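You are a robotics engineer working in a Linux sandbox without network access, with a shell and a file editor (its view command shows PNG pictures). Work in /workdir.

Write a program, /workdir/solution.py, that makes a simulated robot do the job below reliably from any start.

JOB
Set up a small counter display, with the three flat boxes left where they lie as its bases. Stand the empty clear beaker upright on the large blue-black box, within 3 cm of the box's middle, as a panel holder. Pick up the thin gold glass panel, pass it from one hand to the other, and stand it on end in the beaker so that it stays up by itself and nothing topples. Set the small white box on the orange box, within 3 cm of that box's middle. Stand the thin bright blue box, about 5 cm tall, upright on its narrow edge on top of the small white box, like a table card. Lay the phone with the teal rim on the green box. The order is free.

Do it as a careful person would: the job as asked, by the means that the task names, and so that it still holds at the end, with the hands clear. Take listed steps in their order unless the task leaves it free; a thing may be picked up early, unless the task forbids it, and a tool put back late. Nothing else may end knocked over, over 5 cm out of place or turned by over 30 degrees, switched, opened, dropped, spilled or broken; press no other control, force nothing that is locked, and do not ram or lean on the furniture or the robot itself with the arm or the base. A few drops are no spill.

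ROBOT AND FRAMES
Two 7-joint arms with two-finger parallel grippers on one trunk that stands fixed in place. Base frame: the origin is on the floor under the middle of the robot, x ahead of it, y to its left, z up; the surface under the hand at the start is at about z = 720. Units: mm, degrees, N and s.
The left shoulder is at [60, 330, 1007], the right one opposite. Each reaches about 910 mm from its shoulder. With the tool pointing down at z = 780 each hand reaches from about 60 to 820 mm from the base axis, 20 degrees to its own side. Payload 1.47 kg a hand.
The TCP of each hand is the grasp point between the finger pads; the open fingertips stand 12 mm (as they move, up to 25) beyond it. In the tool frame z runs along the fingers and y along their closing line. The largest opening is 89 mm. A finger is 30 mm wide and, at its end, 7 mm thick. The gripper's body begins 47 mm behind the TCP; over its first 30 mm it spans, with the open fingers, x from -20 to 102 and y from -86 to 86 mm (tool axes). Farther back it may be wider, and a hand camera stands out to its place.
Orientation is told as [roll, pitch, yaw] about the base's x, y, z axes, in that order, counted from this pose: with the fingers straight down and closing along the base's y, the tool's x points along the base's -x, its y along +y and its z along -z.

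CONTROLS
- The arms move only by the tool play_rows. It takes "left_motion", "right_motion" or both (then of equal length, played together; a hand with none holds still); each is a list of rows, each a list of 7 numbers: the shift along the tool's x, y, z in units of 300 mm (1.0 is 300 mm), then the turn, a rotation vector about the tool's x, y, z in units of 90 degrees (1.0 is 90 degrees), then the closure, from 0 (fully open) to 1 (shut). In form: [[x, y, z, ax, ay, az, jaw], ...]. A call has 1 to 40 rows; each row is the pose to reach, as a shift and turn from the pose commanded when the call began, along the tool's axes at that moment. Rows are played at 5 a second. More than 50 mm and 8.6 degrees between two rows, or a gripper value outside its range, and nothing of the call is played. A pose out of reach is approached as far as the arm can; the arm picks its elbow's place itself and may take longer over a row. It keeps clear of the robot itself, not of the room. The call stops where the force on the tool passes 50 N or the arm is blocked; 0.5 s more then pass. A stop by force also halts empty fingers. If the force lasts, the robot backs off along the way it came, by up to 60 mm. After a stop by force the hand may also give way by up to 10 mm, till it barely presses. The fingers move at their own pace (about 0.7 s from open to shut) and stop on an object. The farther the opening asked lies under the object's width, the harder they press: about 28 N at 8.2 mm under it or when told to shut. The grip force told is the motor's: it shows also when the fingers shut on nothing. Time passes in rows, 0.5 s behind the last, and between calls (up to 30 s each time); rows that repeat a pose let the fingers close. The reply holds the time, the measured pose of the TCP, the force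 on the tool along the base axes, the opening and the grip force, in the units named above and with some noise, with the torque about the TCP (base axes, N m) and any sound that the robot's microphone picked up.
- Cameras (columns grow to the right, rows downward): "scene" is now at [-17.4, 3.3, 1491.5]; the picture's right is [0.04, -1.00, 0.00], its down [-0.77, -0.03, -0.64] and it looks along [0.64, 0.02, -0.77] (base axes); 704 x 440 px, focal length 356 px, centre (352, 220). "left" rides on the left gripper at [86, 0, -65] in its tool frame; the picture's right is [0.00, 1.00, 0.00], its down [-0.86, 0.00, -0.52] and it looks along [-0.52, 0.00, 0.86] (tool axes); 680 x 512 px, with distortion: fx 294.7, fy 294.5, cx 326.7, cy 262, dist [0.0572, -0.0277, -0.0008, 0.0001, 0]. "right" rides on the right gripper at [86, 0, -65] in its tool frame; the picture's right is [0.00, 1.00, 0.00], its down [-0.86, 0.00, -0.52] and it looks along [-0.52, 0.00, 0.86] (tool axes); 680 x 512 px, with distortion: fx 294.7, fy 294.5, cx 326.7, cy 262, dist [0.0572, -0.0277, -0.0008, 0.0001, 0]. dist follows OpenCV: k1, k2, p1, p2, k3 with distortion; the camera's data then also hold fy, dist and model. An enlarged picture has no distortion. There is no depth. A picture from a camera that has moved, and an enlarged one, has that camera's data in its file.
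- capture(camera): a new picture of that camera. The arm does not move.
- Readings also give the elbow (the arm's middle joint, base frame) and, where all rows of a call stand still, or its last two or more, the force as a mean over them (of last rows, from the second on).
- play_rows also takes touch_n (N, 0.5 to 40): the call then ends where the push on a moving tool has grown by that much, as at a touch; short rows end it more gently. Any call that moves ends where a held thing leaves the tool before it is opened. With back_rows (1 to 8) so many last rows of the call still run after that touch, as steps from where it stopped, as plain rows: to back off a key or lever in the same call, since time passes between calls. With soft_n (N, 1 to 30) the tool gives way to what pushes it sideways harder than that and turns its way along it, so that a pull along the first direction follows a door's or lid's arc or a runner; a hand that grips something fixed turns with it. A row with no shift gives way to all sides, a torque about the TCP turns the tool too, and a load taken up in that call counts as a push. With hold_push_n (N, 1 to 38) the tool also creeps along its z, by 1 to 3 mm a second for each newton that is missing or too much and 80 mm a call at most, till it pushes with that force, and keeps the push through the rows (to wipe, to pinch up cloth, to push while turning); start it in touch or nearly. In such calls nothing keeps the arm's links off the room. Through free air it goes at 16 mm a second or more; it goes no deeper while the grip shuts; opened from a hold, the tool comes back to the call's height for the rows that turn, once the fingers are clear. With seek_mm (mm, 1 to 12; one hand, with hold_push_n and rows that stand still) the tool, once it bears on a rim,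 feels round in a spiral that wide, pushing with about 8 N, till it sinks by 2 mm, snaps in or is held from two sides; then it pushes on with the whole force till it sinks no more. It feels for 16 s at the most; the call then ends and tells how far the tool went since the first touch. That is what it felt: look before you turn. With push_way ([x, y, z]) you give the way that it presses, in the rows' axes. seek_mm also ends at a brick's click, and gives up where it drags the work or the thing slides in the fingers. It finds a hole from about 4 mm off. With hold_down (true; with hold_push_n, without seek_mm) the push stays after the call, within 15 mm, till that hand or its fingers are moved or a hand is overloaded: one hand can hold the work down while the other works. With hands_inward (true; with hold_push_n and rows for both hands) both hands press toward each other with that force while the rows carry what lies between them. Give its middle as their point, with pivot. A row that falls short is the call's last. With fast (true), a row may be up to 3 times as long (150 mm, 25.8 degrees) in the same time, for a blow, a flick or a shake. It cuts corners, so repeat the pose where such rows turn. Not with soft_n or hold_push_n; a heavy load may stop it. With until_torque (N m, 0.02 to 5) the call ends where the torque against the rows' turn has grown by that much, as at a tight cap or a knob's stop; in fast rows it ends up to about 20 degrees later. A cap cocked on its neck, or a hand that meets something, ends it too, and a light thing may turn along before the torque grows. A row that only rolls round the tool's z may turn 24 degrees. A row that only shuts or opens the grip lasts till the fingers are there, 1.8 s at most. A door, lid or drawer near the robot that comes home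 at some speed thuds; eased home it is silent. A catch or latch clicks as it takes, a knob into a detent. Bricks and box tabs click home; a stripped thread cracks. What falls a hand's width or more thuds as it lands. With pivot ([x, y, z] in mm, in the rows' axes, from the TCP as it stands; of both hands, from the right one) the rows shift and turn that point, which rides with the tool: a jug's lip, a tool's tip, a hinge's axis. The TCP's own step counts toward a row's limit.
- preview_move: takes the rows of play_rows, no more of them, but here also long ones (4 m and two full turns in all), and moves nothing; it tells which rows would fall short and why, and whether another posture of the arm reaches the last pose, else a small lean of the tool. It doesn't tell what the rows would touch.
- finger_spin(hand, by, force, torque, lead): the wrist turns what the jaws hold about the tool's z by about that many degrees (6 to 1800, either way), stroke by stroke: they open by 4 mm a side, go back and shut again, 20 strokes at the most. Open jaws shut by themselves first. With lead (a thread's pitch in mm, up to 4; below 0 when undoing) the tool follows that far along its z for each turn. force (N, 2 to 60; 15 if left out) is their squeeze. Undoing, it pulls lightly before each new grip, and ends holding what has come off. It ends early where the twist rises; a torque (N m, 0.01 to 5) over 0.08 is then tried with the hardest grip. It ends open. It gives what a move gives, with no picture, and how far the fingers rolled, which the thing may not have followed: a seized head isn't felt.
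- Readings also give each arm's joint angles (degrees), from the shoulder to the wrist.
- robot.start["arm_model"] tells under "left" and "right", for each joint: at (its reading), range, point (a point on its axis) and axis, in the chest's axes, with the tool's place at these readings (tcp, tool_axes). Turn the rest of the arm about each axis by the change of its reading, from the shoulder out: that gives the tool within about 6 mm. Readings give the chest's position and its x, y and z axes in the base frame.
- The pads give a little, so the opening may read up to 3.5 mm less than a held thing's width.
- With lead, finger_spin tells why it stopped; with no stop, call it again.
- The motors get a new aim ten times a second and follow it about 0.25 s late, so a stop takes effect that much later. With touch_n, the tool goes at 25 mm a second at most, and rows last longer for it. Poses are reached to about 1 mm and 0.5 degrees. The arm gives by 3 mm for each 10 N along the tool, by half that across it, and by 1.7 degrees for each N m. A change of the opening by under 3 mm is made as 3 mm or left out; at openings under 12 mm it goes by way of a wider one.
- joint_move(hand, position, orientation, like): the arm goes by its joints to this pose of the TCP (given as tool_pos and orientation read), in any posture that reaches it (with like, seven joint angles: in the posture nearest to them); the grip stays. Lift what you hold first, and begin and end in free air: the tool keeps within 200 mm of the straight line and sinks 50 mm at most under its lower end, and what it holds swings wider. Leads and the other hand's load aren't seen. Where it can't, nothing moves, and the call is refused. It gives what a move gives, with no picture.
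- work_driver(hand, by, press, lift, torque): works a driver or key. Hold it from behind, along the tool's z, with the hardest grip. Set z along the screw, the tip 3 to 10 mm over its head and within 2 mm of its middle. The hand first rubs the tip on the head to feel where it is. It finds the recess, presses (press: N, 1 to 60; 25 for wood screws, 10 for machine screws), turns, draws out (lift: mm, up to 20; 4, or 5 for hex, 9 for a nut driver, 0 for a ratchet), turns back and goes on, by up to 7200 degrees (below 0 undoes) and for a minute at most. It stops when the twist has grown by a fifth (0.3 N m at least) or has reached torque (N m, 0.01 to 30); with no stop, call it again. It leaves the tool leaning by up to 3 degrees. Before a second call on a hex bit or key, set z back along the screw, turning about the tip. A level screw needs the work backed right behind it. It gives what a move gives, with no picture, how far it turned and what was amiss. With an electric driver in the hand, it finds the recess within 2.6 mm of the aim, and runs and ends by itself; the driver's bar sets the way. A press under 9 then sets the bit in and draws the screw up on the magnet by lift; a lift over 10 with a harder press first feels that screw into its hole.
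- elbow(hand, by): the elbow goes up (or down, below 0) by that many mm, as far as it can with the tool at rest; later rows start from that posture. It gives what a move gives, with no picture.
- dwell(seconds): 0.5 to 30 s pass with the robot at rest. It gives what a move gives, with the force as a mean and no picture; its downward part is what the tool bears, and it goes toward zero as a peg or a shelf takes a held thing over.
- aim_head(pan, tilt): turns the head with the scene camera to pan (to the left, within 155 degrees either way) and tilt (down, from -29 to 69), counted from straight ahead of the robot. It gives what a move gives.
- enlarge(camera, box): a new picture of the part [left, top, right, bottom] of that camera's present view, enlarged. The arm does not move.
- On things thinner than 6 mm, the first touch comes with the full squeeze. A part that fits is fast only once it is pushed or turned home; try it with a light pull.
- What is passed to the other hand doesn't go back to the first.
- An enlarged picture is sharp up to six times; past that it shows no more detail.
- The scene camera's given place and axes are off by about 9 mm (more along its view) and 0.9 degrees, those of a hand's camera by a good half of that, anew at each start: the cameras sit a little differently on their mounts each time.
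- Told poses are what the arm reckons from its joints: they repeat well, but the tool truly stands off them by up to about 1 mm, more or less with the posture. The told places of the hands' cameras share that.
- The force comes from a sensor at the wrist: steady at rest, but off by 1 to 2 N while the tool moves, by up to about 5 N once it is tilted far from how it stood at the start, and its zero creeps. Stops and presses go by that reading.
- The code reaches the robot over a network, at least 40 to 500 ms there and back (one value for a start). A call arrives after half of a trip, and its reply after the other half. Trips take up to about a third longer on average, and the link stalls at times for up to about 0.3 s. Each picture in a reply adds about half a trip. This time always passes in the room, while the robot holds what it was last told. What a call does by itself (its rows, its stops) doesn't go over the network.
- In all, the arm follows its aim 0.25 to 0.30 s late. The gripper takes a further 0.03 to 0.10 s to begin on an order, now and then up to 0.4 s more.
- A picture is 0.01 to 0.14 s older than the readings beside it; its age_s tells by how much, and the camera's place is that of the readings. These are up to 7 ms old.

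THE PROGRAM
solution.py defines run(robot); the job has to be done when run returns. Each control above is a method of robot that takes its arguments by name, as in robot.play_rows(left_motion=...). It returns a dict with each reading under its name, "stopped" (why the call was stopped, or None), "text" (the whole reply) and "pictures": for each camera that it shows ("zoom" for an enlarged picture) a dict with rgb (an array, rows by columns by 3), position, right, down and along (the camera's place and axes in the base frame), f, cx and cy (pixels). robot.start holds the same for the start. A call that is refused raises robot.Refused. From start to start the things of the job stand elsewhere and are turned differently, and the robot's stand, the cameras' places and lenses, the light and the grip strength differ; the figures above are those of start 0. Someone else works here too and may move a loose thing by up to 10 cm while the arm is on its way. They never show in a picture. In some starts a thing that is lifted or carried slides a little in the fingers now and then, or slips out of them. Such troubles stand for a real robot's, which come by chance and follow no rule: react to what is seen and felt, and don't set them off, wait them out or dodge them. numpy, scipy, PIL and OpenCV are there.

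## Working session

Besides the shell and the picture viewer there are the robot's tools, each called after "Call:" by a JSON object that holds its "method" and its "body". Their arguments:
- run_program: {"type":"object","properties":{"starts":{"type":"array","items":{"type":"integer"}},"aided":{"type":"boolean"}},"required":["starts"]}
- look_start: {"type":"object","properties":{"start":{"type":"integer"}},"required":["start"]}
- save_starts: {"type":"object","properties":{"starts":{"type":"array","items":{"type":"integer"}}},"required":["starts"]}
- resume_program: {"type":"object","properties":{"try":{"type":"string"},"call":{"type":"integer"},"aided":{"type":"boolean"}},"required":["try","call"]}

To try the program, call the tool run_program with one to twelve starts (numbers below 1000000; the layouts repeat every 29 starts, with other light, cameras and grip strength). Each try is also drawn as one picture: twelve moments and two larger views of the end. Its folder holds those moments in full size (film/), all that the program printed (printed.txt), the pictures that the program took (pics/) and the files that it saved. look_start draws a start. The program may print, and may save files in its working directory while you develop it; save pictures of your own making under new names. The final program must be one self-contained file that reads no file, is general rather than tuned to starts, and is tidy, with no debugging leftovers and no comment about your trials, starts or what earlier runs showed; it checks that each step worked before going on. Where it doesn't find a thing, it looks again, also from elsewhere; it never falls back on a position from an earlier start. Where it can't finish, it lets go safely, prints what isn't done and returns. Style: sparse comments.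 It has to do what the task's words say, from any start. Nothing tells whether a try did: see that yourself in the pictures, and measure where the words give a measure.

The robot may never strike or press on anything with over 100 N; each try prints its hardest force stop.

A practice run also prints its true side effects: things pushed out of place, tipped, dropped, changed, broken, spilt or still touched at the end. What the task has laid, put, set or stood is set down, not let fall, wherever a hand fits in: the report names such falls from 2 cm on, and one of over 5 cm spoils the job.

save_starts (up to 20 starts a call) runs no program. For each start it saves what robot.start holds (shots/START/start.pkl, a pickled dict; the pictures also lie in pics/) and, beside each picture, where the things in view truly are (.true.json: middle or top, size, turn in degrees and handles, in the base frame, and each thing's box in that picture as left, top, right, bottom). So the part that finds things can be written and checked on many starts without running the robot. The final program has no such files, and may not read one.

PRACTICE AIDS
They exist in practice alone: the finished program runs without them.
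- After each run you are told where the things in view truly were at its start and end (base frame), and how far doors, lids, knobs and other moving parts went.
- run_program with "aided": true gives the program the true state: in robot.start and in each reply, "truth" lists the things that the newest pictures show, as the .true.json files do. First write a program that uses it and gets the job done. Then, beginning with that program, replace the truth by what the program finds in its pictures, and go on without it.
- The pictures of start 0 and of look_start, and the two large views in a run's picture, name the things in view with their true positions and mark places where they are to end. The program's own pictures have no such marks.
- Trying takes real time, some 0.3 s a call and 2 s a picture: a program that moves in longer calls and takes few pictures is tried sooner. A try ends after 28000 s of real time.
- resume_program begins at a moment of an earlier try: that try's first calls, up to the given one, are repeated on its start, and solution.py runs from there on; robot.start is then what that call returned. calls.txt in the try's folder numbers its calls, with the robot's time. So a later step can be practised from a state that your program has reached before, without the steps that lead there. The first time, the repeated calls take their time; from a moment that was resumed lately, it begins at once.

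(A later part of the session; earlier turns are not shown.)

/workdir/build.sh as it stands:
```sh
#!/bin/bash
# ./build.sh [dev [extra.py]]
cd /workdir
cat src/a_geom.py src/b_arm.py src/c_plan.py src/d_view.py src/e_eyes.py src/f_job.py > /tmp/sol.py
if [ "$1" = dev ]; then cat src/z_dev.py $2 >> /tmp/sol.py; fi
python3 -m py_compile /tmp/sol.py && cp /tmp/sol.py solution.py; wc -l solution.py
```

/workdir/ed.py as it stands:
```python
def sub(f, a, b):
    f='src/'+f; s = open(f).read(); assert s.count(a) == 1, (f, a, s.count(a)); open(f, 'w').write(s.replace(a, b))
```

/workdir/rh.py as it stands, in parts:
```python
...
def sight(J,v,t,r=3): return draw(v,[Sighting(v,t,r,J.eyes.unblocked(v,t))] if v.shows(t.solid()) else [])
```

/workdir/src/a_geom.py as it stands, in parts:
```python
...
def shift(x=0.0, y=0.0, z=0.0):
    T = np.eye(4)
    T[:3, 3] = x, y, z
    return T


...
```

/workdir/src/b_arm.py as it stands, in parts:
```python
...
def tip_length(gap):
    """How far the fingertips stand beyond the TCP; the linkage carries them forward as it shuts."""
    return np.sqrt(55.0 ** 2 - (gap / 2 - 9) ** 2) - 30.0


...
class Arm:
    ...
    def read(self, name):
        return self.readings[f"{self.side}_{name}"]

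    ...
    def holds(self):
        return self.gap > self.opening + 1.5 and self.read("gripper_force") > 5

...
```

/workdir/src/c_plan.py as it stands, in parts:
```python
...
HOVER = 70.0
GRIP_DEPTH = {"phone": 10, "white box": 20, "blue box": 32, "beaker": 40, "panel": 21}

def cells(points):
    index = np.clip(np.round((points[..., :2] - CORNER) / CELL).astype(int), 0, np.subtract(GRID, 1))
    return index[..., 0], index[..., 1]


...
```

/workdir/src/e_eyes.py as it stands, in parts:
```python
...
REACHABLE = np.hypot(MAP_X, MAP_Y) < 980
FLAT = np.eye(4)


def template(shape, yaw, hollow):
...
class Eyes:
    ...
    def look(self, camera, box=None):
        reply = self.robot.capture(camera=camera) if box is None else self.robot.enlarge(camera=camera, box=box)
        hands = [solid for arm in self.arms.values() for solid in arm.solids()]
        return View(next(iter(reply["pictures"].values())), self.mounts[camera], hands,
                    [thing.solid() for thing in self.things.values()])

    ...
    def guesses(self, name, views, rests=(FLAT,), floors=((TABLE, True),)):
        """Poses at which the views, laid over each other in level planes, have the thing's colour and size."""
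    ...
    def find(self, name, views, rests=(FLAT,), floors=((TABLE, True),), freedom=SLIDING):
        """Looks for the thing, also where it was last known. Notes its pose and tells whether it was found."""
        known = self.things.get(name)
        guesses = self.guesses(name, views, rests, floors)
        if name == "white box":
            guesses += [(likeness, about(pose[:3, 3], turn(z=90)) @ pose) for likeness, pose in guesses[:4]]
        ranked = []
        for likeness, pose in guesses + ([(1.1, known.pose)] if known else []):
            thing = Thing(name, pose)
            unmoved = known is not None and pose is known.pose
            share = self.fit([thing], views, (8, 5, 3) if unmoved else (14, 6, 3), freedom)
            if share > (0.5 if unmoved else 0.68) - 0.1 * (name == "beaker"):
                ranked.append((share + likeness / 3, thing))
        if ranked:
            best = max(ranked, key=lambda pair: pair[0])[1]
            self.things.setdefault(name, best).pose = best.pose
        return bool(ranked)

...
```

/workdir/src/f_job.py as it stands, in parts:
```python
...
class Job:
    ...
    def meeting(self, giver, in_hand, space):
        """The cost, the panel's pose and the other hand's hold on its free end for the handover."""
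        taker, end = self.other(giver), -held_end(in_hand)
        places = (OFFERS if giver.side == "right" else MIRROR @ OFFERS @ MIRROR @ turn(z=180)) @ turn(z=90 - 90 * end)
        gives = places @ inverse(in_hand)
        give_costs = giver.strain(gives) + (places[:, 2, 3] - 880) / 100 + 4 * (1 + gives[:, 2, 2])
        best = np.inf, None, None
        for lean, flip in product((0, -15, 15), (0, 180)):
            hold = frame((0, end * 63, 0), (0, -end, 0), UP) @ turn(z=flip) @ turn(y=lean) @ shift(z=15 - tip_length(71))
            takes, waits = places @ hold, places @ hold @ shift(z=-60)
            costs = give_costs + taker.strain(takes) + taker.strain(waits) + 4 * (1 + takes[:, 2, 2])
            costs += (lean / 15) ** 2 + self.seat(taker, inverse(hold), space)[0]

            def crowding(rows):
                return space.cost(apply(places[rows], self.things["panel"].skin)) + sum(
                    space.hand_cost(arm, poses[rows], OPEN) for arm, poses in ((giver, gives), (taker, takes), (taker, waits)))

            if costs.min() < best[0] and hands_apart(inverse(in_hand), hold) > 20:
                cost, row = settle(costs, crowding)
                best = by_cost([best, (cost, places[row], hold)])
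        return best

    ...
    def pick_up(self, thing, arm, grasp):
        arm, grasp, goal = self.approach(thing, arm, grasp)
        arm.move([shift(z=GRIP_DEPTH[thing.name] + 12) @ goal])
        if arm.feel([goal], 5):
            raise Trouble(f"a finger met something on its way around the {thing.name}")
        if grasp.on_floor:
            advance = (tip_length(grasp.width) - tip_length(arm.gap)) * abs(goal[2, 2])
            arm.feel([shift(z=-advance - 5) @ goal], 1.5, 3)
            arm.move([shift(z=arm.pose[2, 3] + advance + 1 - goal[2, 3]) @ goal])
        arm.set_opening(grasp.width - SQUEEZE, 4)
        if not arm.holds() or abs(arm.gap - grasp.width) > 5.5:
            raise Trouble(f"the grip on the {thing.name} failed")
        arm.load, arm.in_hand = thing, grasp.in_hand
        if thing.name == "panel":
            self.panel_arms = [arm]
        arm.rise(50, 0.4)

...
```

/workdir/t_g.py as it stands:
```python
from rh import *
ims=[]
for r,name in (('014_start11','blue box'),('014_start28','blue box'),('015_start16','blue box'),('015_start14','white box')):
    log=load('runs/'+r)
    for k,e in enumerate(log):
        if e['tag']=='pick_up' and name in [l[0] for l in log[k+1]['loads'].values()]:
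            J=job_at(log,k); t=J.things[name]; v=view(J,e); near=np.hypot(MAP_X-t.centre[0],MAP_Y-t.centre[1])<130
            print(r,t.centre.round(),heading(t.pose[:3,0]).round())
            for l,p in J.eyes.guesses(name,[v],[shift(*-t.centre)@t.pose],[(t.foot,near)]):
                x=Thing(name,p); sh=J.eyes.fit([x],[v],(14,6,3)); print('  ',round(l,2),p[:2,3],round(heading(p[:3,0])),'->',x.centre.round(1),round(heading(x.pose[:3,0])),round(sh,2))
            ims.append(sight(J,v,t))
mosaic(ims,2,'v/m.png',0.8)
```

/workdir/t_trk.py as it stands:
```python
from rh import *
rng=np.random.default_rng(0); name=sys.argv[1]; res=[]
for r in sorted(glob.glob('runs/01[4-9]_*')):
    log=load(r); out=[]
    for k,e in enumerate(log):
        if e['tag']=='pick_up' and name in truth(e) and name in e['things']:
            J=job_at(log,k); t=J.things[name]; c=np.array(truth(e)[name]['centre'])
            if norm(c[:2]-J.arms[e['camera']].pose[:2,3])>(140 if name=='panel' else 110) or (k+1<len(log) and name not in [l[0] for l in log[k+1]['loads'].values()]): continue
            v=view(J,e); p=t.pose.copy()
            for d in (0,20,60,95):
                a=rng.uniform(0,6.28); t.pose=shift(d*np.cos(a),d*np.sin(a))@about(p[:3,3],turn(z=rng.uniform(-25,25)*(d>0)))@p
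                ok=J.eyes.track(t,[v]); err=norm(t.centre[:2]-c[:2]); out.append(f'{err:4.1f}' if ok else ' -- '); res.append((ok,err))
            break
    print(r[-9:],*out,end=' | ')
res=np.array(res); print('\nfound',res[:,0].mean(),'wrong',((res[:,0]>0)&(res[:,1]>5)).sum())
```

View /workdir/v/m.png

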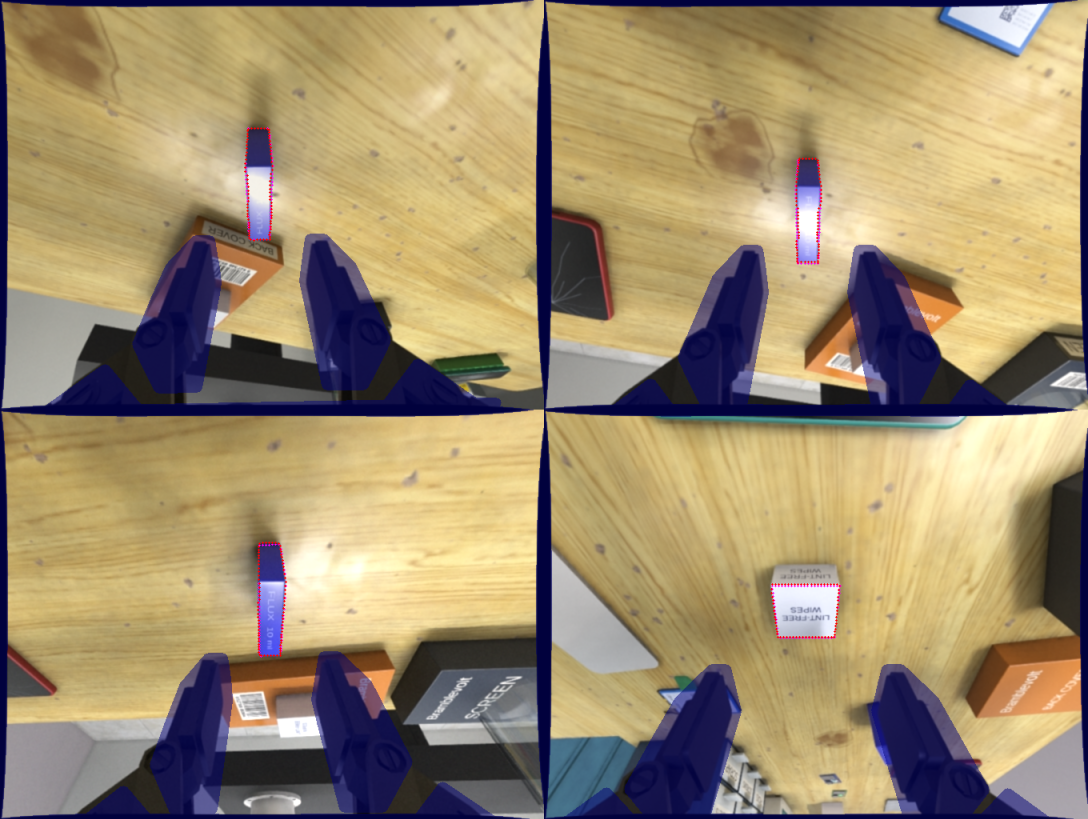

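```bash
cd /workdir && export OMP_NUM_THREADS=1 OPENBLAS_NUM_THREADS=1; python3 - <<'EOF'
from ed import sub
sub('e_eyes.py','''        if name == "white box":
            guesses +=''','''        guesses += [(likeness, shift(*nudge) @ pose) for likeness, pose in guesses[:2] for nudge in NUDGES]
        if name == "white box":
            guesses +=''')
sub('e_eyes.py','FLAT = np.eye(4)\n','FLAT = np.eye(4)\nNUDGES = ((16, 0), (-16, 0), (0, 16), (0, -16))\n')
EOF
(python3 t_trk.py "blue box" |tail -1 > /tmp/a.txt; python3 t_trk.py "beaker" |tail -1 >> /tmp/a.txt &) ; python3 t_trk.py "white box" | tail -1;  python3 t_trk.py "panel" | tail -1; sleep 3; cat /tmp/a.txt; python3 fake.py 0 7 19 24
```

```text
found 0.9895833333333334 wrong 0
found 1.0 wrong 3
found 0.96875 wrong 0
found 1.0 wrong 0
0 | beake l 0.0 (0.0)  [phone 36] | white l 0.2 (0.2)  [phone 36] | blue  l 0.2 (0.2)  [phone 36] | panel r 5.6 (0.8)  [phone 15] | phone l 14.6 (6.8) -> [510, -175, 724] | phone r 1.2 (0.2)  t 253 cpu 8
7 | beake r 0.0 (0.0)  | white l 0.2 (0.2)  | blue  l 0.0 (0.0)  [panel 14] | panel r 13.5 (5.8)  | phone l 8.5 (5.1)  t 228 cpu 5
19 | beake r 0.0 (0.0)  | phone r 1.4 (0.0)  | white l 0.2 (0.2)  | blue  l 1.1 (0.0)  [panel 14] | panel r 13.5 (5.8)  t 246 cpu 4
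24 | beake l 0.0 (0.0)  [phone 21] | white l 0.4 (0.2)  [phone 21] | blue  l 0.2 (0.2)  [phone 21] | panel r 5.6 (0.8)  [phone 21] | phone l 21.5 (19.0)  t 223 cpu 6
```

```bash
cd /workdir && export OMP_NUM_THREADS=1 OPENBLAS_NUM_THREADS=1; python3 - <<'EOF'
from ed import sub
sub('e_eyes.py','''(14, 6, 3), freedom)
''','''(14, 6, 3), freedom)
            share -= 0.15 * (not unmoved and self.clutter[cells(thing.centre)] > 0)
''')
sub('f_job.py','''        if not arm.holds() or abs(arm.gap - grasp.width) > 5.5:
''','''        if not arm.holds() or not -5.5 < arm.gap - grasp.width < (5 if thing.name == "white box" else 2):
''')
sub('f_job.py','shift(z=15 - tip_length(71))','shift(z=27 - tip_length(71))')
sub('c_plan.py','"white box": 20, "blue box": 32,','"white box": 22, "blue box": 36,')
s=open('t_g.py').read().replace("(('014_start11','blue box'),('014_start28','blue box'),('015_start16','blue box'),('015_start14','white box'))","(('015_start14','panel'),)").replace("ims.append(sight(J,v,t))","ims+=[sight(J,v,t),(v.look(name)*255).astype(np.uint8)[...,None].repeat(3,2)]")
open('t_g.py','w').write(s)
EOF
python3 t_g.py; (python3 fake.py $(seq 0 14) > /tmp/f1.txt 2>&1 &) ; python3 fake.py $(seq 15 28) > /tmp/f2.txt 2>&1; sleep 15; cat /tmp/f1.txt /tmp/f2.txt | sed 's/\[[a-z ]*[0-9]*\]//g; s/  */ /g' | cut -c1-200
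```

```text
015_start14 [729. -51. 816.] -0.0
   0.38 [732. -20.] 0 -> [730.2 -24.7 816.3] 0 0.86
   0.36 [736. -56.] 0 -> [730.4 -49.4 816.3] 0 0.85
   0.13 [ 824. -136.] 60 -> [ 834.  -133.7  816.3] 54 0.22
0 | beake l 0.0 (0.0) | white l 0.3 (0.2) | blue l 0.2 (0.2) | panel r 5.6 (0.8) | phone l 14.6 (6.8) -> [510, -175, 724] | phone r 1.2 (0.2) t 253 cpu 8
1 | beake l 0.0 (0.0) | white l 0.2 (0.2) | blue l 0.2 (0.2) | panel r 7.0 (2.3) | phone r 10.0 (7.4) t 235 cpu 8
2 | beake r 0.0 (0.0) | phone l 2.7 (0.8) | white l 0.2 (0.2) | blue l 0.2 (0.2) | panel r 13.5 (5.8) t 223 cpu 4
3 | beake l 0.0 (0.0) | phone l 4.0 (2.6) | white l 0.5 (0.2) | blue l 0.8 (0.0) | panel r 2.8 (0.2) t 229 cpu 7
4 | beake l 0.0 (0.0) | white l 0.2 (0.2) | blue l 0.2 (0.2) | panel r 5.6 (0.8) | phone l 14.4 (0.9) -> [560, -150, 724] | phone r 0.2 (0.2) t 260 cpu 8
5 | beake r 0.0 (0.0) | phone r 1.4 (0.8) | white l 1.0 (0.0) | blue l 0.2 (0.0) | panel r 13.5 (5.8) t 226 cpu 5
6 | beake l 0.0 (0.0) | phone l 1.7 (0.9) | white l 1.3 (0.8) | blue l 0.1 (0.0) | panel r 15.8 (7.2) t 226 cpu 4
7 | beake r 0.0 (0.0) | white l 0.2 (0.2) | blue l 0.0 (0.0) | panel r 13.5 (5.8) | phone l 8.5 (5.1) t 228 cpu 5
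8 | beake r 0.0 (0.0) | white l 0.9 (0.2) | blue l 0.2 (0.2) | panel r 13.5 (5.8) | phone l 13.4 (7.8) t 223 cpu 5
9 | beake r 0.0 (0.0) | phone r 9.9 (2.6) | white l 2.5 (0.8) | blue l 0.0 (0.0) | panel r 11.8 (4.7) t 233 cpu 5
10 | beake r 0.1 (0.0) | white l 0.2 (0.2) | blue l 0.2 (0.0) | panel r 11.5 (6.8) | phone r 8.6 (0.9) t 239 cpu 6
11 | beake l 0.0 (0.0) | phone l 0.8 (0.2) | white l 0.4 (0.2) | blue l 0.2 (0.2) | panel l 7.0 (2.3) t 209 cpu 7
12 | beake l 0.0 (0.0) | phone r 2.3 (1.6) | white l 0.2 (0.2) | blue l 0.8 (0.0) | panel r 5.6 (0.8) t 239 cpu 7
13 | beake l 0.0 (0.0) | phone l 3.9 (3.1) | white l 0.5 (0.2) | blue l 0.2 (0.2) | panel r 15.8 (7.2) t 212 cpu 4
14 | beake l 0.0 (0.0) | white l 0.2 (0.2) | blue l 0.2 (0.2) | panel r 5.6 (0.8) | phone r 0.9 (0.9) t 243 cpu 7
15 | beake r 0.0 (0.0) | phone l 2.3 (1.6) | white l 0.2 (0.2) | blue l 8.6 (6.1) | panel r 13.5 (5.8) t 236 cpu 5
16 | beake r 0.0 (0.0) | white l 0.2 (0.2) | blue l 0.2 (0.2) | panel r 13.5 (5.8) | phone r 5.8 (5.1) t 224 cpu 6
17 | beake r 0.0 (0.0) | phone l 1.8 (0.8) | white l 0.2 (0.2) | blue l 0.2 (0.2) | panel r 13.5 (5.8) t 217 cpu 5
18 | beake l 0.2 (0.2) | phone l 6.6 (0.0) -> [560, -125, 724] | phone r 0.2 (0.2) | white l 0.2 (0.2) | blue l 0.2 (0.2) | panel r 4.4 (0.2) t 270 cpu 6
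19 | beake r 0.0 (0.0) | phone r 1.4 (0.0) | white l 0.2 (0.2) | blue l 2.0 (0.8) | panel r 13.5 (5.8) t 237 cpu 4
20 | beake r 0.0 (0.0) | phone l 4.5 (1.9) | white l 7.0 (0.0) | blue l 0.2 (0.2) | panel r 13.5 (5.8) t 224 cpu 4
21 | beake l 0.0 (0.0) | phone l 3.3 (0.9) | white r 0.7 (0.2) | blue l 0.2 (0.2) | panel r 3.1 (0.2) t 233 cpu 5
22 | beake l 0.0 (0.0) | phone l 9.6 (3.2) | white l 0.9 (0.2) | blue l 0.2 (0.2) | panel r 5.7 (0.8) t 228 cpu 7
23 | beake l 0.0 (0.0) | white l 0.3 (0.2) | blue l 0.2 (0.2) | panel r 2.8 (0.2) | phone r 2.8 (1.9) t 232 cpu 8
24 | beake l 0.0 (0.0) | white l 0.4 (0.2) | blue l 0.2 (0.2) | panel r 5.6 (0.8) | phone l 21.5 (19.0) t 224 cpu 6
25 | beake l 0.0 (0.0) | phone r 0.9 (0.2) | white l 0.7 (0.2) | blue l 0.2 (0.2) | panel r 5.6 (0.8) t 233 cpu 6
26 | beake r 0.0 (0.0) | phone r 5.5 (2.2) | white l 0.2 (0.2) | blue l 0.2 (0.2) | panel r 13.5 (5.8) t 219 cpu 4
27 | beake r 0.0 (0.0) | phone r 4.6 (3.8) | white l 0.9 (0.2) | blue l 0.2 (0.2) | panel r 11.8 (4.7) t 226 cpu 5
28 | beake l 0.2 (0.2) | white l 0.2 (0.2) | blue l 0.2 (0.0) | panel r 4.4 (0.2) | phone l 25.5 (19.7) t 223 cpu 6
```

View /workdir/v/m.png

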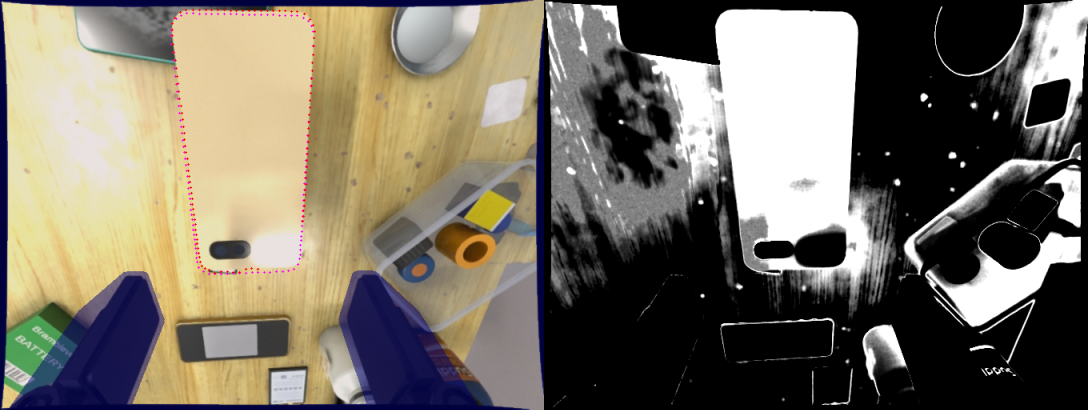

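```bash
cd /workdir && ./build.sh dev
```

```text
1417 solution.py
```

Call:
{"method": "run_program", "body": {"starts": [10,122,138,139,141,142,143,144,140,116,119,124], "aided": true}}

```text
start 10: the program ran to its end; ended at 321 s after 138 calls; force stops 0; side effects: none; picture: runs/016_start10/film.png
truly, at the start (base frame, mm): clear water beaker middle [540.0, -250.0, 778.0], turned 90.0 degrees; screen box middle [540.0, -75.0, 737.0], turned 143.0 degrees; gold glass back middle [780.0, -150.0, 816.0], turned 90.0 degrees; wipes box middle [700.0, 115.0, 733.0], turned -94.0 degrees; back cover box middle [486.0, 150.0, 732.0], turned -174.0 degrees; blue flux box middle [713.0, 318.0, 745.0], turned 84.0 degrees; teal phone middle [721.0, -19.0, 724.0], turned 164.0 degrees; battery box middle [570.0, -375.0, 731.0], turned -103.0 degrees
truly, at the end (base frame, mm): clear water beaker middle [538.0, -75.0, 813.0], turned -82.0 degrees; screen box middle [540.0, -75.0, 737.0], turned 143.0 degrees; gold glass back middle [537.0, -75.0, 857.0], turned -167.0 degrees; wipes box middle [486.0, 150.0, 758.0], turned 97.0 degrees; back cover box middle [486.0, 150.0, 732.0], turned -174.0 degrees; blue flux box middle [486.0, 149.0, 796.0], turned 6.0 degrees; teal phone middle [571.0, -375.0, 746.0], turned -103.0 degrees; battery box middle [570.0, -375.0, 731.0], turned -103.0 degrees; red phone middle [550.0, 500.0, 724.0], turned 90.0 degrees
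truly, parts that move: new phone battery pull tab turns from -9 (shut) to 180 (open) degrees: -9 at the start, -9 to -9 on the way, -9 at the end; ports drawer slides from 0 (shut) to 105 (open) mm: 0 at the start, 0 to 0 on the way, 0 at the end; brackets drawer slides from 0 (shut) to 105 (open) mm: 0 at the start, 0 to 0 on the way, 0 at the end; scrap drawer slides from 0 (shut) to 105 (open) mm: 0 at the start, 0 to 0 on the way, 0 at the end; alcohol pump dish slides from 0 (shut) to 4 (open) mm: -0 at the start, -0 to -0 on the way, -0 at the end; new phone battery lead turns from -10 (shut) to 170 (open) degrees: -0.1 at the start, -0.1 to -0.1 on the way, -0.1 at the end; cameras drawer slides from 0 (shut) to 105 (open) mm: 0 at the start, 0 to 0 on the way, 0 at the end; trays drawer slides from 0 (shut) to 105 (open) mm: 0 at the start, 0 to 0 on the way, 0 at the end

start 122: the program ran to its end; ended at 285 s after 128 calls; force stops 0; side effects: none; picture: runs/016_start122/film.png
truly, at the start (base frame, mm): clear water beaker middle [540.0, -100.0, 778.0], turned 90.0 degrees; screen box middle [552.0, 125.0, 737.0], turned -89.0 degrees; gold glass back middle [780.0, 0.0, 816.0], turned 90.0 degrees; wipes box middle [805.0, 322.0, 733.0], turned 152.0 degrees; back cover box middle [591.0, 407.0, 732.0], turned -158.0 degrees; blue flux box middle [735.0, 448.0, 745.0], turned 82.0 degrees; teal phone middle [733.0, 172.0, 724.0], turned 36.0 degrees; battery box middle [488.0, -236.0, 731.0], turned -150.0 degrees
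truly, at the end (base frame, mm): clear water beaker middle [551.0, 126.0, 813.0], turned -135.0 degrees; screen box middle [552.0, 125.0, 737.0], turned -90.0 degrees; gold glass back middle [550.0, 125.0, 857.0], turned 42.0 degrees; wipes box middle [591.0, 408.0, 758.0], turned -69.0 degrees; back cover box middle [591.0, 407.0, 732.0], turned -158.0 degrees; blue flux box middle [591.0, 410.0, 796.0], turned 21.0 degrees; teal phone middle [488.0, -234.0, 746.0], turned 30.0 degrees; battery box middle [488.0, -236.0, 731.0], turned -150.0 degrees; red phone middle [550.0, 650.0, 724.0], turned 90.0 degrees
truly, parts that move: new phone battery pull tab turns from -9 (shut) to 180 (open) degrees: -9 at the start, -9 to -9 on the way, -9 at the end; charge key slides from 0 (shut) to 2 (open) mm: -0 at the start, -0 to -0 on the way, -0 at the end; alcohol pump dish slides from 0 (shut) to 4 (open) mm: -0 at the start, -0 to -0 on the way, -0 at the end; flat phone battery lead turns from -10 (shut) to 170 (open) degrees: -0.1 at the start, -0.1 to -0.1 on the way, -0.1 at the end; ports drawer slides from 0 (shut) to 105 (open) mm: 0 at the start, 0 to 0 on the way, 0 at the end; brackets drawer slides from 0 (shut) to 105 (open) mm: 0 at the start, 0 to 0 on the way, 0 at the end; scrap drawer slides from 0 (shut) to 105 (open) mm: 0 at the start, 0 to 0 on the way, 0 at the end; new phone battery lead turns from -10 (shut) to 170 (open) degrees: -0.1 at the start, -0.1 to -0.1 on the way, -0.1 at the end

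start 138: the program ran to its end; ended at 277 s after 129 calls; force stops 0; side effects: none; picture: runs/016_start138/film.png
truly, at the start (base frame, mm): clear water beaker middle [490.0, -150.0, 778.0], turned 90.0 degrees; screen box middle [561.0, -21.0, 737.0], turned 105.0 degrees; gold glass back middle [730.0, -50.0, 816.0], turned 90.0 degrees; wipes box middle [729.0, 211.0, 733.0], turned 119.0 degrees; back cover box middle [457.0, 284.0, 732.0], turned -133.0 degrees; blue flux box middle [711.0, 305.0, 745.0], turned 178.0 degrees; teal phone middle [645.0, 249.0, 724.0], turned -1.0 degrees; battery box middle [437.0, -342.0, 731.0], turned -80.0 degrees
truly, at the end (base frame, mm): clear water beaker middle [560.0, -21.0, 813.0], turned -165.0 degrees; screen box middle [561.0, -21.0, 737.0], turned 105.0 degrees; gold glass back middle [560.0, -22.0, 857.0], turned -20.0 degrees; wipes box middle [457.0, 284.0, 758.0], turned 48.0 degrees; back cover box middle [457.0, 284.0, 732.0], turned -133.0 degrees; blue flux box middle [457.0, 283.0, 796.0], turned -42.0 degrees; teal phone middle [439.0, -345.0, 746.0], turned -109.0 degrees; battery box middle [437.0, -342.0, 731.0], turned -81.0 degrees; red phone middle [500.0, 600.0, 724.0], turned 90.0 degrees; charge key middle [666.0, -575.0, 742.0], slid to -0.0 (shut 0.0, open 2.0)
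truly, parts that move: charge key slides from 0 (shut) to 2 (open) mm: -0 at the start, -0 to -0 on the way, -0 at the end; new phone battery pull tab turns from -9 (shut) to 180 (open) degrees: -9 at the start, -9 to -9 on the way, -9 at the end; ports drawer slides from 0 (shut) to 105 (open) mm: 0 at the start, 0 to 0 on the way, 0 at the end; brackets drawer slides from 0 (shut) to 105 (open) mm: 0 at the start, 0 to 0 on the way, 0 at the end; new phone battery lead turns from -10 (shut) to 170 (open) degrees: -0.1 at the start, -0.1 to -0.1 on the way, -0.1 at the end; alcohol pump dish slides from 0 (shut) to 4 (open) mm: -0 at the start, -0 to -0 on the way, -0 at the end; flat phone battery lead turns from -10 (shut) to 170 (open) degrees: -0.1 at the start, -0.1 to -0.1 on the way, -0.1 at the end; scrap drawer slides from 0 (shut) to 105 (open) mm: 0 at the start, 0 to 0 on the way, 0 at the end

start 139: the program ran to its end; ended at 284 s after 138 calls; force stops 0; side effects: none; picture: runs/016_start139/film.png
truly, at the start (base frame, mm): clear water beaker middle [390.0, -200.0, 778.0], turned 90.0 degrees; screen box middle [331.0, -16.0, 737.0], turned -172.0 degrees; gold glass back middle [630.0, -100.0, 816.0], turned 90.0 degrees; wipes box middle [563.0, 210.0, 733.0], turned 32.0 degrees; back cover box middle [414.0, 280.0, 732.0], turned -177.0 degrees; blue flux box middle [551.0, 339.0, 745.0], turned -71.0 degrees; teal phone middle [680.0, 59.0, 724.0], turned -175.0 degrees; battery box middle [406.0, -394.0, 731.0], turned 153.0 degrees; cotton bud pot middle [630.0, -100.0, 767.0], turned 90.0 degrees; black circuit board middle [600.0, -215.0, 721.0], turned 82.0 degrees; gold phone middle [605.0, -350.0,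 723.0], turned -180.0 degrees; alcohol pump dish middle [750.0, -365.0, 805.0], slid to -0.0 (shut 0.0, open 4.0)
truly, at the end (base frame, mm): clear water beaker middle [327.0, -16.0, 813.0], turned 110.0 degrees; screen box middle [331.0, -16.0, 737.0], turned -172.0 degrees; gold glass back middle [327.0, -16.0, 857.0], turned -105.0 degrees; wipes box middle [412.0, 280.0, 758.0], turned 93.0 degrees; back cover box middle [414.0, 280.0, 732.0], turned -177.0 degrees; blue flux box middle [413.0, 280.0, 796.0], turned -87.0 degrees; teal phone middle [407.0, -393.0, 746.0], turned -27.0 degrees; battery box middle [406.0, -394.0, 731.0], turned 153.0 degrees; red phone middle [400.0, 550.0, 724.0], turned 90.0 degrees; charge key middle [566.0, -625.0, 742.0], slid to -0.0 (shut 0.0, open 2.0); battery charger middle [605.0, -580.0, 732.0], turned -90.0 degrees; blue circuit board middle [590.0, 610.0, 721.0], turned 102.0 degrees; gold phone middle [605.0, -350.0, 723.0], turned -180.0 degrees
truly, parts that move: alcohol pump dish slides from 0 (shut) to 4 (open) mm: -0 at the start, -0 to -0 on the way, -0 at the end; charge key slides from 0 (shut) to 2 (open) mm: -0 at the start, -0 to -0 on the way, -0 at the end; new phone battery pull tab turns from -9 (shut) to 180 (open) degrees: -9 at the start, -9 to -9 on the way, -9 at the end; ports drawer slides from 0 (shut) to 105 (open) mm: 0 at the start, 0 to 0 on the way, 0 at the end; brackets drawer slides from 0 (shut) to 105 (open) mm: 0 at the start, 0 to 0 on the way, 0 at the end; scrap drawer slides from 0 (shut) to 105 (open) mm: 0 at the start, 0 to 0 on the way, 0 at the end; new phone battery lead turns from -10 (shut) to 170 (open) degrees: -0.1 at the start, -0.1 to -0.1 on the way, -0.1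 at the end; cameras drawer slides from 0 (shut) to 105 (open) mm: 0 at the start, 0 to 0 on the way, 0 at the end

start 141: the program ran to its end; ended at 291 s after 150 calls; force stops 0; side effects: none; picture: runs/016_start141/film.png
truly, at the start (base frame, mm): clear water beaker middle [490.0, -150.0, 778.0], turned 90.0 degrees; screen box middle [441.0, 108.0, 737.0], turned -88.0 degrees; gold glass back middle [730.0, -50.0, 816.0], turned 90.0 degrees; wipes box middle [749.0, 208.0, 733.0], turned 64.0 degrees; back cover box middle [484.0, 275.0, 732.0], turned -56.0 degrees; blue flux box middle [693.0, 363.0, 745.0], turned 115.0 degrees; teal phone middle [624.0, 61.0, 724.0], turned 11.0 degrees; battery box middle [475.0, -258.0, 731.0], turned 80.0 degrees
truly, at the end (base frame, mm): clear water beaker middle [439.0, 108.0, 813.0], turned -177.0 degrees; screen box middle [441.0, 108.0, 737.0], turned -88.0 degrees; gold glass back middle [440.0, 110.0, 857.0], turned 73.0 degrees; wipes box middle [484.0, 275.0, 758.0], turned -147.0 degrees; back cover box middle [484.0, 275.0, 732.0], turned -56.0 degrees; blue flux box middle [486.0, 275.0, 796.0], turned 33.0 degrees; teal phone middle [470.0, -258.0, 746.0], turned 81.0 degrees; battery box middle [475.0, -258.0, 731.0], turned 80.0 degrees; red phone middle [500.0, 600.0, 724.0], turned 90.0 degrees; charge key middle [666.0, -575.0, 742.0], slid to -0.0 (shut 0.0, open 2.0)
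truly, parts that move: charge key slides from 0 (shut) to 2 (open) mm: -0 at the start, -0 to -0 on the way, -0 at the end; new phone battery pull tab turns from -9 (shut) to 180 (open) degrees: -9 at the start, -9 to -9 on the way, -9 at the end; ports drawer slides from 0 (shut) to 105 (open) mm: 0 at the start, 0 to 0 on the way, 0 at the end; brackets drawer slides from 0 (shut) to 105 (open) mm: 0 at the start, 0 to 0 on the way, 0 at the end; new phone battery lead turns from -10 (shut) to 170 (open) degrees: -0.1 at the start, -0.1 to -0.1 on the way, -0.1 at the end; alcohol pump dish slides from 0 (shut) to 4 (open) mm: -0 at the start, -0 to -0 on the way, -0 at the end; flat phone battery lead turns from -10 (shut) to 170 (open) degrees: -0.1 at the start, -0.1 to -0.1 on the way, -0.1 at the end; scrap drawer slides from 0 (shut) to 105 (open) mm: 0 at the start, 0 to 0 on the way, 0 at the end

start 142: the program ran to its end; ended at 470 s after 229 calls; force stops 0; side effects: none; picture: runs/016_start142/film.png
truly, at the start (base frame, mm): clear water beaker middle [540.0, -150.0, 778.0], turned 90.0 degrees; screen box middle [484.0, 6.0, 737.0], turned 135.0 degrees; gold glass back middle [780.0, -50.0, 816.0], turned 90.0 degrees; wipes box middle [720.0, 127.0, 733.0], turned -169.0 degrees; back cover box middle [510.0, 264.0, 732.0], turned 39.0 degrees; blue flux box middle [681.0, 335.0, 745.0], turned -84.0 degrees; teal phone middle [642.0, 59.0, 724.0], turned 1.0 degrees; battery box middle [540.0, -394.0, 731.0], turned 57.0 degrees
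truly, at the end (base frame, mm): clear water beaker middle [485.0, 6.0, 813.0], turned -89.0 degrees; screen box middle [484.0, 6.0, 737.0], turned 135.0 degrees; gold glass back middle [486.0, 7.0, 857.0], turned 31.0 degrees; wipes box middle [510.0, 263.0, 758.0], turned 38.0 degrees; back cover box middle [510.0, 264.0, 732.0], turned 39.0 degrees; blue flux box middle [510.0, 262.0, 796.0], turned -142.0 degrees; teal phone middle [542.0, -394.0, 746.0], turned 60.0 degrees; battery box middle [540.0, -394.0, 731.0], turned 57.0 degrees; red phone middle [550.0, 600.0, 724.0], turned 90.0 degrees
truly, parts that move: new phone battery pull tab turns from -9 (shut) to 180 (open) degrees: -9 at the start, -9 to -9 on the way, -9 at the end; ports drawer slides from 0 (shut) to 105 (open) mm: 0 at the start, 0 to 0 on the way, 0 at the end; charge key slides from 0 (shut) to 2 (open) mm: -0 at the start, -0 to -0 on the way, -0 at the end; alcohol pump dish slides from 0 (shut) to 4 (open) mm: -0 at the start, -0 to -0 on the way, -0 at the end; swivel cap turns from 0 (shut) to 360 (open) degrees: 0 at the start, 0 to 0 on the way, 0 at the end; brackets drawer slides from 0 (shut) to 105 (open) mm: 0 at the start, 0 to 0 on the way, 0 at the end; scrap drawer slides from 0 (shut) to 105 (open) mm: 0 at the start, 0 to 0 on the way, 0 at the end; cameras drawer slides from 0 (shut) to 105 (open) mm: 0 at the start, 0 to 0 on the way, 0 at the end

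start 143: the program ran to its end; ended at 298 s after 153 calls; force stops 0; side effects: none; picture: runs/016_start143/film.png
truly, at the start (base frame, mm): clear water beaker middle [540.0, -200.0, 778.0], turned 90.0 degrees; screen box middle [504.0, -7.0, 737.0], turned -14.0 degrees; gold glass back middle [780.0, -100.0, 816.0], turned 90.0 degrees; wipes box middle [773.0, 187.0, 733.0], turned 9.0 degrees; back cover box middle [495.0, 222.0, 732.0], turned -23.0 degrees; blue flux box middle [669.0, 323.0, 745.0], turned -47.0 degrees; teal phone middle [639.0, 73.0, 724.0], turned -11.0 degrees; battery box middle [495.0, -420.0, 731.0], turned 65.0 degrees
truly, at the end (base frame, mm): clear water beaker middle [508.0, -9.0, 813.0], turned -90.0 degrees; screen box middle [504.0, -7.0, 737.0], turned -14.0 degrees; gold glass back middle [508.0, -10.0, 857.0], turned -24.0 degrees; wipes box middle [494.0, 222.0, 758.0], turned -113.0 degrees; back cover box middle [495.0, 222.0, 732.0], turned -23.0 degrees; blue flux box middle [494.0, 221.0, 796.0], turned -113.0 degrees; teal phone middle [494.0, -420.0, 746.0], turned 65.0 degrees; battery box middle [495.0, -420.0, 731.0], turned 65.0 degrees; red phone middle [550.0, 550.0, 724.0], turned 90.0 degrees
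truly, parts that move: new phone battery pull tab turns from -9 (shut) to 180 (open) degrees: -9 at the start, -9 to -9 on the way, -9 at the end; ports drawer slides from 0 (shut) to 105 (open) mm: 0 at the start, 0 to 0 on the way, 0 at the end; brackets drawer slides from 0 (shut) to 105 (open) mm: 0 at the start, 0 to 0 on the way, 0 at the end; alcohol pump dish slides from 0 (shut) to 4 (open) mm: -0 at the start, -0 to -0 on the way, -0 at the end; charge key slides from 0 (shut) to 2 (open) mm: -0 at the start, -0 to -0 on the way, -0 at the end; new phone battery lead turns from -10 (shut) to 170 (open) degrees: -0.1 at the start, -0.1 to -0.1 on the way, -0.1 at the end; old phone battery pull tab turns from -9 (shut) to 180 (open) degrees: -9 at the start, -9 to -9 on the way, -9 at the end; scrap drawer slides from 0 (shut) to 105 (open) mm: 0 at the start, 0 to 0 on the way, 0 at the end

start 144: the program ran to its end; ended at 373 s after 197 calls; force stops 0; side effects: none; picture: runs/016_start144/film.png
truly, at the start (base frame, mm): clear water beaker middle [490.0, -200.0, 778.0], turned 90.0 degrees; screen box middle [479.0, -58.0, 737.0], turned 97.0 degrees; gold glass back middle [730.0, -100.0, 816.0], turned 90.0 degrees; wipes box middle [650.0, 190.0, 733.0], turned 90.0 degrees; back cover box middle [513.0, 217.0, 732.0], turned -97.0 degrees; blue flux box middle [658.0, 345.0, 745.0], turned 108.0 degrees; teal phone middle [756.0, 67.0, 724.0], turned 148.0 degrees; battery box middle [492.0, -353.0, 731.0], turned 109.0 degrees
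truly, at the end (base frame, mm): clear water beaker middle [477.0, -57.0, 813.0], turned -173.0 degrees; screen box middle [479.0, -58.0, 737.0], turned 97.0 degrees; gold glass back middle [476.0, -58.0, 857.0], turned -149.0 degrees; wipes box middle [513.0, 217.0, 758.0], turned 83.0 degrees; back cover box middle [513.0, 217.0, 732.0], turned -97.0 degrees; blue flux box middle [513.0, 218.0, 796.0], turned 83.0 degrees; teal phone middle [492.0, -352.0, 746.0], turned 73.0 degrees; battery box middle [492.0, -353.0, 731.0], turned 109.0 degrees; red phone middle [500.0, 550.0, 724.0], turned 90.0 degrees
truly, parts that move: new phone battery pull tab turns from -9 (shut) to 180 (open) degrees: -9 at the start, -9 to -9 on the way, -9 at the end; ports drawer slides from 0 (shut) to 105 (open) mm: 0 at the start, 0 to 0 on the way, 0 at the end; brackets drawer slides from 0 (shut) to 105 (open) mm: 0 at the start, 0 to 0 on the way, 0 at the end; scrap drawer slides from 0 (shut) to 105 (open) mm: 0 at the start, 0 to 0 on the way, 0 at the end; new phone battery lead turns from -10 (shut) to 170 (open) degrees: -0.1 at the start, -0.1 to -0.1 on the way, -0.1 at the end; alcohol pump dish slides from 0 (shut) to 4 (open) mm: -0 at the start, -0 to -0 on the way, -0 at the end; old phone battery pull tab turns from -9 (shut) to 180 (open) degrees: -9 at the start, -9 to -9 on the way, -9 at the end; cameras drawer slides from 0 (shut) to 105 (open) mm: 0 at the start, 0 to 0 on the way, 0 at the end

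start 140: the program ran to its end; ended at 589 s after 278 calls; force stops 0; side effects: none; picture: runs/016_start140/film.png
truly, at the start (base frame, mm): clear water beaker middle [490.0, -150.0, 778.0], turned 90.0 degrees; screen box middle [421.0, 67.0, 737.0], turned -38.0 degrees; gold glass back middle [730.0, -50.0, 816.0], turned 90.0 degrees; wipes box middle [602.0, 182.0, 733.0], turned -30.0 degrees; back cover box middle [413.0, 310.0, 732.0], turned 26.0 degrees; blue flux box middle [686.0, 332.0, 745.0], turned -73.0 degrees; teal phone middle [782.0, 185.0, 724.0], turned -19.0 degrees; battery box middle [439.0, -332.0, 731.0], turned -86.0 degrees; cotton bud pot middle [730.0, -50.0, 767.0], turned 90.0 degrees; black circuit board middle [700.0, -165.0, 721.0], turned 82.0 degrees
truly, at the end (base frame, mm): clear water beaker middle [422.0, 67.0, 813.0], turned -128.0 degrees; screen box middle [421.0, 67.0, 737.0], turned -38.0 degrees; gold glass back middle [422.0, 67.0, 857.0], turned 73.0 degrees; wipes box middle [414.0, 311.0, 758.0], turned -64.0 degrees; back cover box middle [413.0, 310.0, 732.0], turned 26.0 degrees; blue flux box middle [414.0, 312.0, 796.0], turned -64.0 degrees; teal phone middle [781.0, 187.0, 724.0], turned -19.0 degrees; battery box middle [439.0, -332.0, 731.0], turned -86.0 degrees; red phone middle [500.0, 600.0, 724.0], turned 90.0 degrees; charge key middle [666.0, -575.0, 742.0], slid to -0.0 (shut 0.0, open 2.0)
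truly, parts that move: charge key slides from 0 (shut) to 2 (open) mm: -0 at the start, -0 to -0 on the way, -0 at the end; new phone battery pull tab turns from -9 (shut) to 180 (open) degrees: -9 at the start, -9 to -9 on the way, -9 at the end; ports drawer slides from 0 (shut) to 105 (open) mm: 0 at the start, 0 to 0 on the way, 0 at the end; brackets drawer slides from 0 (shut) to 105 (open) mm: 0 at the start, 0 to 0 on the way, 0 at the end; new phone battery lead turns from -10 (shut) to 170 (open) degrees: -0.1 at the start, -0.1 to -0.1 on the way, -0.1 at the end; alcohol pump dish slides from 0 (shut) to 4 (open) mm: -0 at the start, -0 to -0 on the way, -0 at the end; flat phone battery lead turns from -10 (shut) to 170 (open) degrees: -0.1 at the start, -0.1 to -0.1 on the way, -0.1 at the end; scrap drawer slides from 0 (shut) to 105 (open) mm: 0 at the start, 0 to 0 on the way, 0 at the end

start 116: the program ran to its end; ended at 345 s after 151 calls; force stops 0; side effects: none; picture: runs/016_start116/film.png
truly, at the start (base frame, mm): clear water beaker middle [490.0, -150.0, 778.0], turned 90.0 degrees; screen box middle [503.0, 10.0, 737.0], turned -29.0 degrees; gold glass back middle [730.0, -50.0, 816.0], turned 90.0 degrees; wipes box middle [650.0, 269.0, 733.0], turned -74.0 degrees; back cover box middle [433.0, 334.0, 732.0], turned 25.0 degrees; blue flux box middle [604.0, 388.0, 745.0], turned -52.0 degrees; teal phone middle [735.0, 63.0, 724.0], turned -99.0 degrees; battery box middle [514.0, -360.0, 731.0], turned 20.0 degrees
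truly, at the end (base frame, mm): clear water beaker middle [501.0, 10.0, 813.0], turned -119.0 degrees; screen box middle [503.0, 10.0, 737.0], turned -29.0 degrees; gold glass back middle [500.0, 9.0, 857.0], turned -136.0 degrees; wipes box middle [431.0, 334.0, 758.0], turned -64.0 degrees; back cover box middle [433.0, 334.0, 732.0], turned 25.0 degrees; blue flux box middle [431.0, 335.0, 796.0], turned -64.0 degrees; teal phone middle [513.0, -360.0, 746.0], turned -160.0 degrees; battery box middle [514.0, -360.0, 731.0], turned 20.0 degrees; red phone middle [500.0, 600.0, 724.0], turned 90.0 degrees; charge key middle [666.0, -575.0, 742.0], slid to -0.0 (shut 0.0, open 2.0)
truly, parts that move: charge key slides from 0 (shut) to 2 (open) mm: -0 at the start, -0 to -0 on the way, -0 at the end; new phone battery pull tab turns from -9 (shut) to 180 (open) degrees: -9 at the start, -9 to -9 on the way, -9 at the end; ports drawer slides from 0 (shut) to 105 (open) mm: 0 at the start, 0 to 0 on the way, 0 at the end; brackets drawer slides from 0 (shut) to 105 (open) mm: 0 at the start, 0 to 0 on the way, 0 at the end; new phone battery lead turns from -10 (shut) to 170 (open) degrees: -0.1 at the start, -0.1 to -0.1 on the way, -0.1 at the end; alcohol pump dish slides from 0 (shut) to 4 (open) mm: -0 at the start, -0 to -0 on the way, -0 at the end; flat phone battery lead turns from -10 (shut) to 170 (open) degrees: -0.1 at the start, -0.1 to -0.1 on the way, -0.1 at the end; scrap drawer slides from 0 (shut) to 105 (open) mm: 0 at the start, 0 to 0 on the way, 0 at the end

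start 119: the program ran to its end; ended at 261 s after 133 calls; force stops 0; side effects: none; picture: runs/016_start119/film.png
truly, at the start (base frame, mm): clear water beaker middle [390.0, -200.0, 778.0], turned 90.0 degrees; screen box middle [315.0, 63.0, 737.0], turned -15.0 degrees; gold glass back middle [630.0, -100.0, 816.0], turned 90.0 degrees; wipes box middle [574.0, 235.0, 733.0], turned 143.0 degrees; back cover box middle [395.0, 284.0, 732.0], turned 145.0 degrees; blue flux box middle [623.0, 334.0, 745.0], turned 104.0 degrees; teal phone middle [684.0, 136.0, 724.0], turned 178.0 degrees; battery box middle [436.0, -374.0, 731.0], turned -124.0 degrees
truly, at the end (base frame, mm): clear water beaker middle [315.0, 63.0, 813.0], turned -105.0 degrees; screen box middle [315.0, 63.0, 737.0], turned -15.0 degrees; gold glass back middle [313.0, 62.0, 857.0], turned -146.0 degrees; wipes box middle [395.0, 284.0, 758.0], turned 145.0 degrees; back cover box middle [395.0, 284.0, 732.0], turned 145.0 degrees; blue flux box middle [396.0, 282.0, 796.0], turned 144.0 degrees; teal phone middle [439.0, -375.0, 746.0], turned -124.0 degrees; battery box middle [436.0, -374.0, 731.0], turned -124.0 degrees; red phone middle [400.0, 550.0, 724.0], turned 90.0 degrees; charge key middle [566.0, -625.0, 742.0], slid to -0.0 (shut 0.0, open 2.0); battery charger middle [605.0, -580.0, 732.0], turned -90.0 degrees; blue circuit board middle [590.0, 610.0, 721.0], turned 102.0 degrees; gold phone middle [605.0, -350.0, 723.0], turned -180.0 degrees
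truly, parts that move: charge key slides from 0 (shut) to 2 (open) mm: -0 at the start, -0 to -0 on the way, -0 at the end; new phone battery pull tab turns from -9 (shut) to 180 (open) degrees: -9 at the start, -9 to -9 on the way, -9 at the end; ports drawer slides from 0 (shut) to 105 (open) mm: 0 at the start, 0 to 0 on the way, 0 at the end; brackets drawer slides from 0 (shut) to 105 (open) mm: 0 at the start, 0 to 0 on the way, 0 at the end; scrap drawer slides from 0 (shut) to 105 (open) mm: 0 at the start, 0 to 0 on the way, 0 at the end; new phone battery lead turns from -10 (shut) to 170 (open) degrees: -0.1 at the start, -0.1 to -0.1 on the way, -0.1 at the end; cameras drawer slides from 0 (shut) to 105 (open) mm: 0 at the start, 0 to 0 on the way, 0 at the end; alcohol pump dish slides from 0 (shut) to 4 (open) mm: -0 at the start, -0 to -0 on the way, -0 at the end

start 124: the program ran to its end; ended at 273 s after 137 calls; force stops 0; side effects: none; picture: runs/016_start124/film.png
truly, at the start (base frame, mm): clear water beaker middle [540.0, -150.0, 778.0], turned 90.0 degrees; screen box middle [485.0, 97.0, 737.0], turned 49.0 degrees; gold glass back middle [780.0, -50.0, 816.0], turned 90.0 degrees; wipes box middle [713.0, 284.0, 733.0], turned -119.0 degrees; back cover box middle [468.0, 308.0, 732.0], turned 138.0 degrees; blue flux box middle [640.0, 346.0, 745.0], turned 1.0 degrees; teal phone middle [742.0, 93.0, 724.0], turned -14.0 degrees; battery box middle [557.0, -302.0, 731.0], turned -99.0 degrees
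truly, at the end (base frame, mm): clear water beaker middle [484.0, 97.0, 813.0], turned 139.0 degrees; screen box middle [485.0, 97.0, 737.0], turned 49.0 degrees; gold glass back middle [485.0, 96.0, 857.0], turned -46.0 degrees; wipes box middle [468.0, 311.0, 758.0], turned 138.0 degrees; back cover box middle [468.0, 308.0, 732.0], turned 138.0 degrees; blue flux box middle [467.0, 311.0, 796.0], turned -132.0 degrees; teal phone middle [555.0, -304.0, 746.0], turned -139.0 degrees; battery box middle [557.0, -302.0, 731.0], turned -99.0 degrees; red phone middle [550.0, 600.0, 724.0], turned 90.0 degrees
truly, parts that move: new phone battery pull tab turns from -9 (shut) to 180 (open) degrees: -9 at the start, -9 to -9 on the way, -9 at the end; ports drawer slides from 0 (shut) to 105 (open) mm: 0 at the start, 0 to 0 on the way, 0 at the end; charge key slides from 0 (shut) to 2 (open) mm: -0 at the start, -0 to -0 on the way, -0 at the end; alcohol pump dish slides from 0 (shut) to 4 (open) mm: -0 at the start, -0 to -0 on the way, -0 at the end; brackets drawer slides from 0 (shut) to 105 (open) mm: 0 at the start, 0 to 0 on the way, 0 at the end; scrap drawer slides from 0 (shut) to 105 (open) mm: 0 at the start, 0 to 0 on the way, 0 at the end; cameras drawer slides from 0 (shut) to 105 (open) mm: 0 at the start, 0 to 0 on the way, 0 at the end
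```

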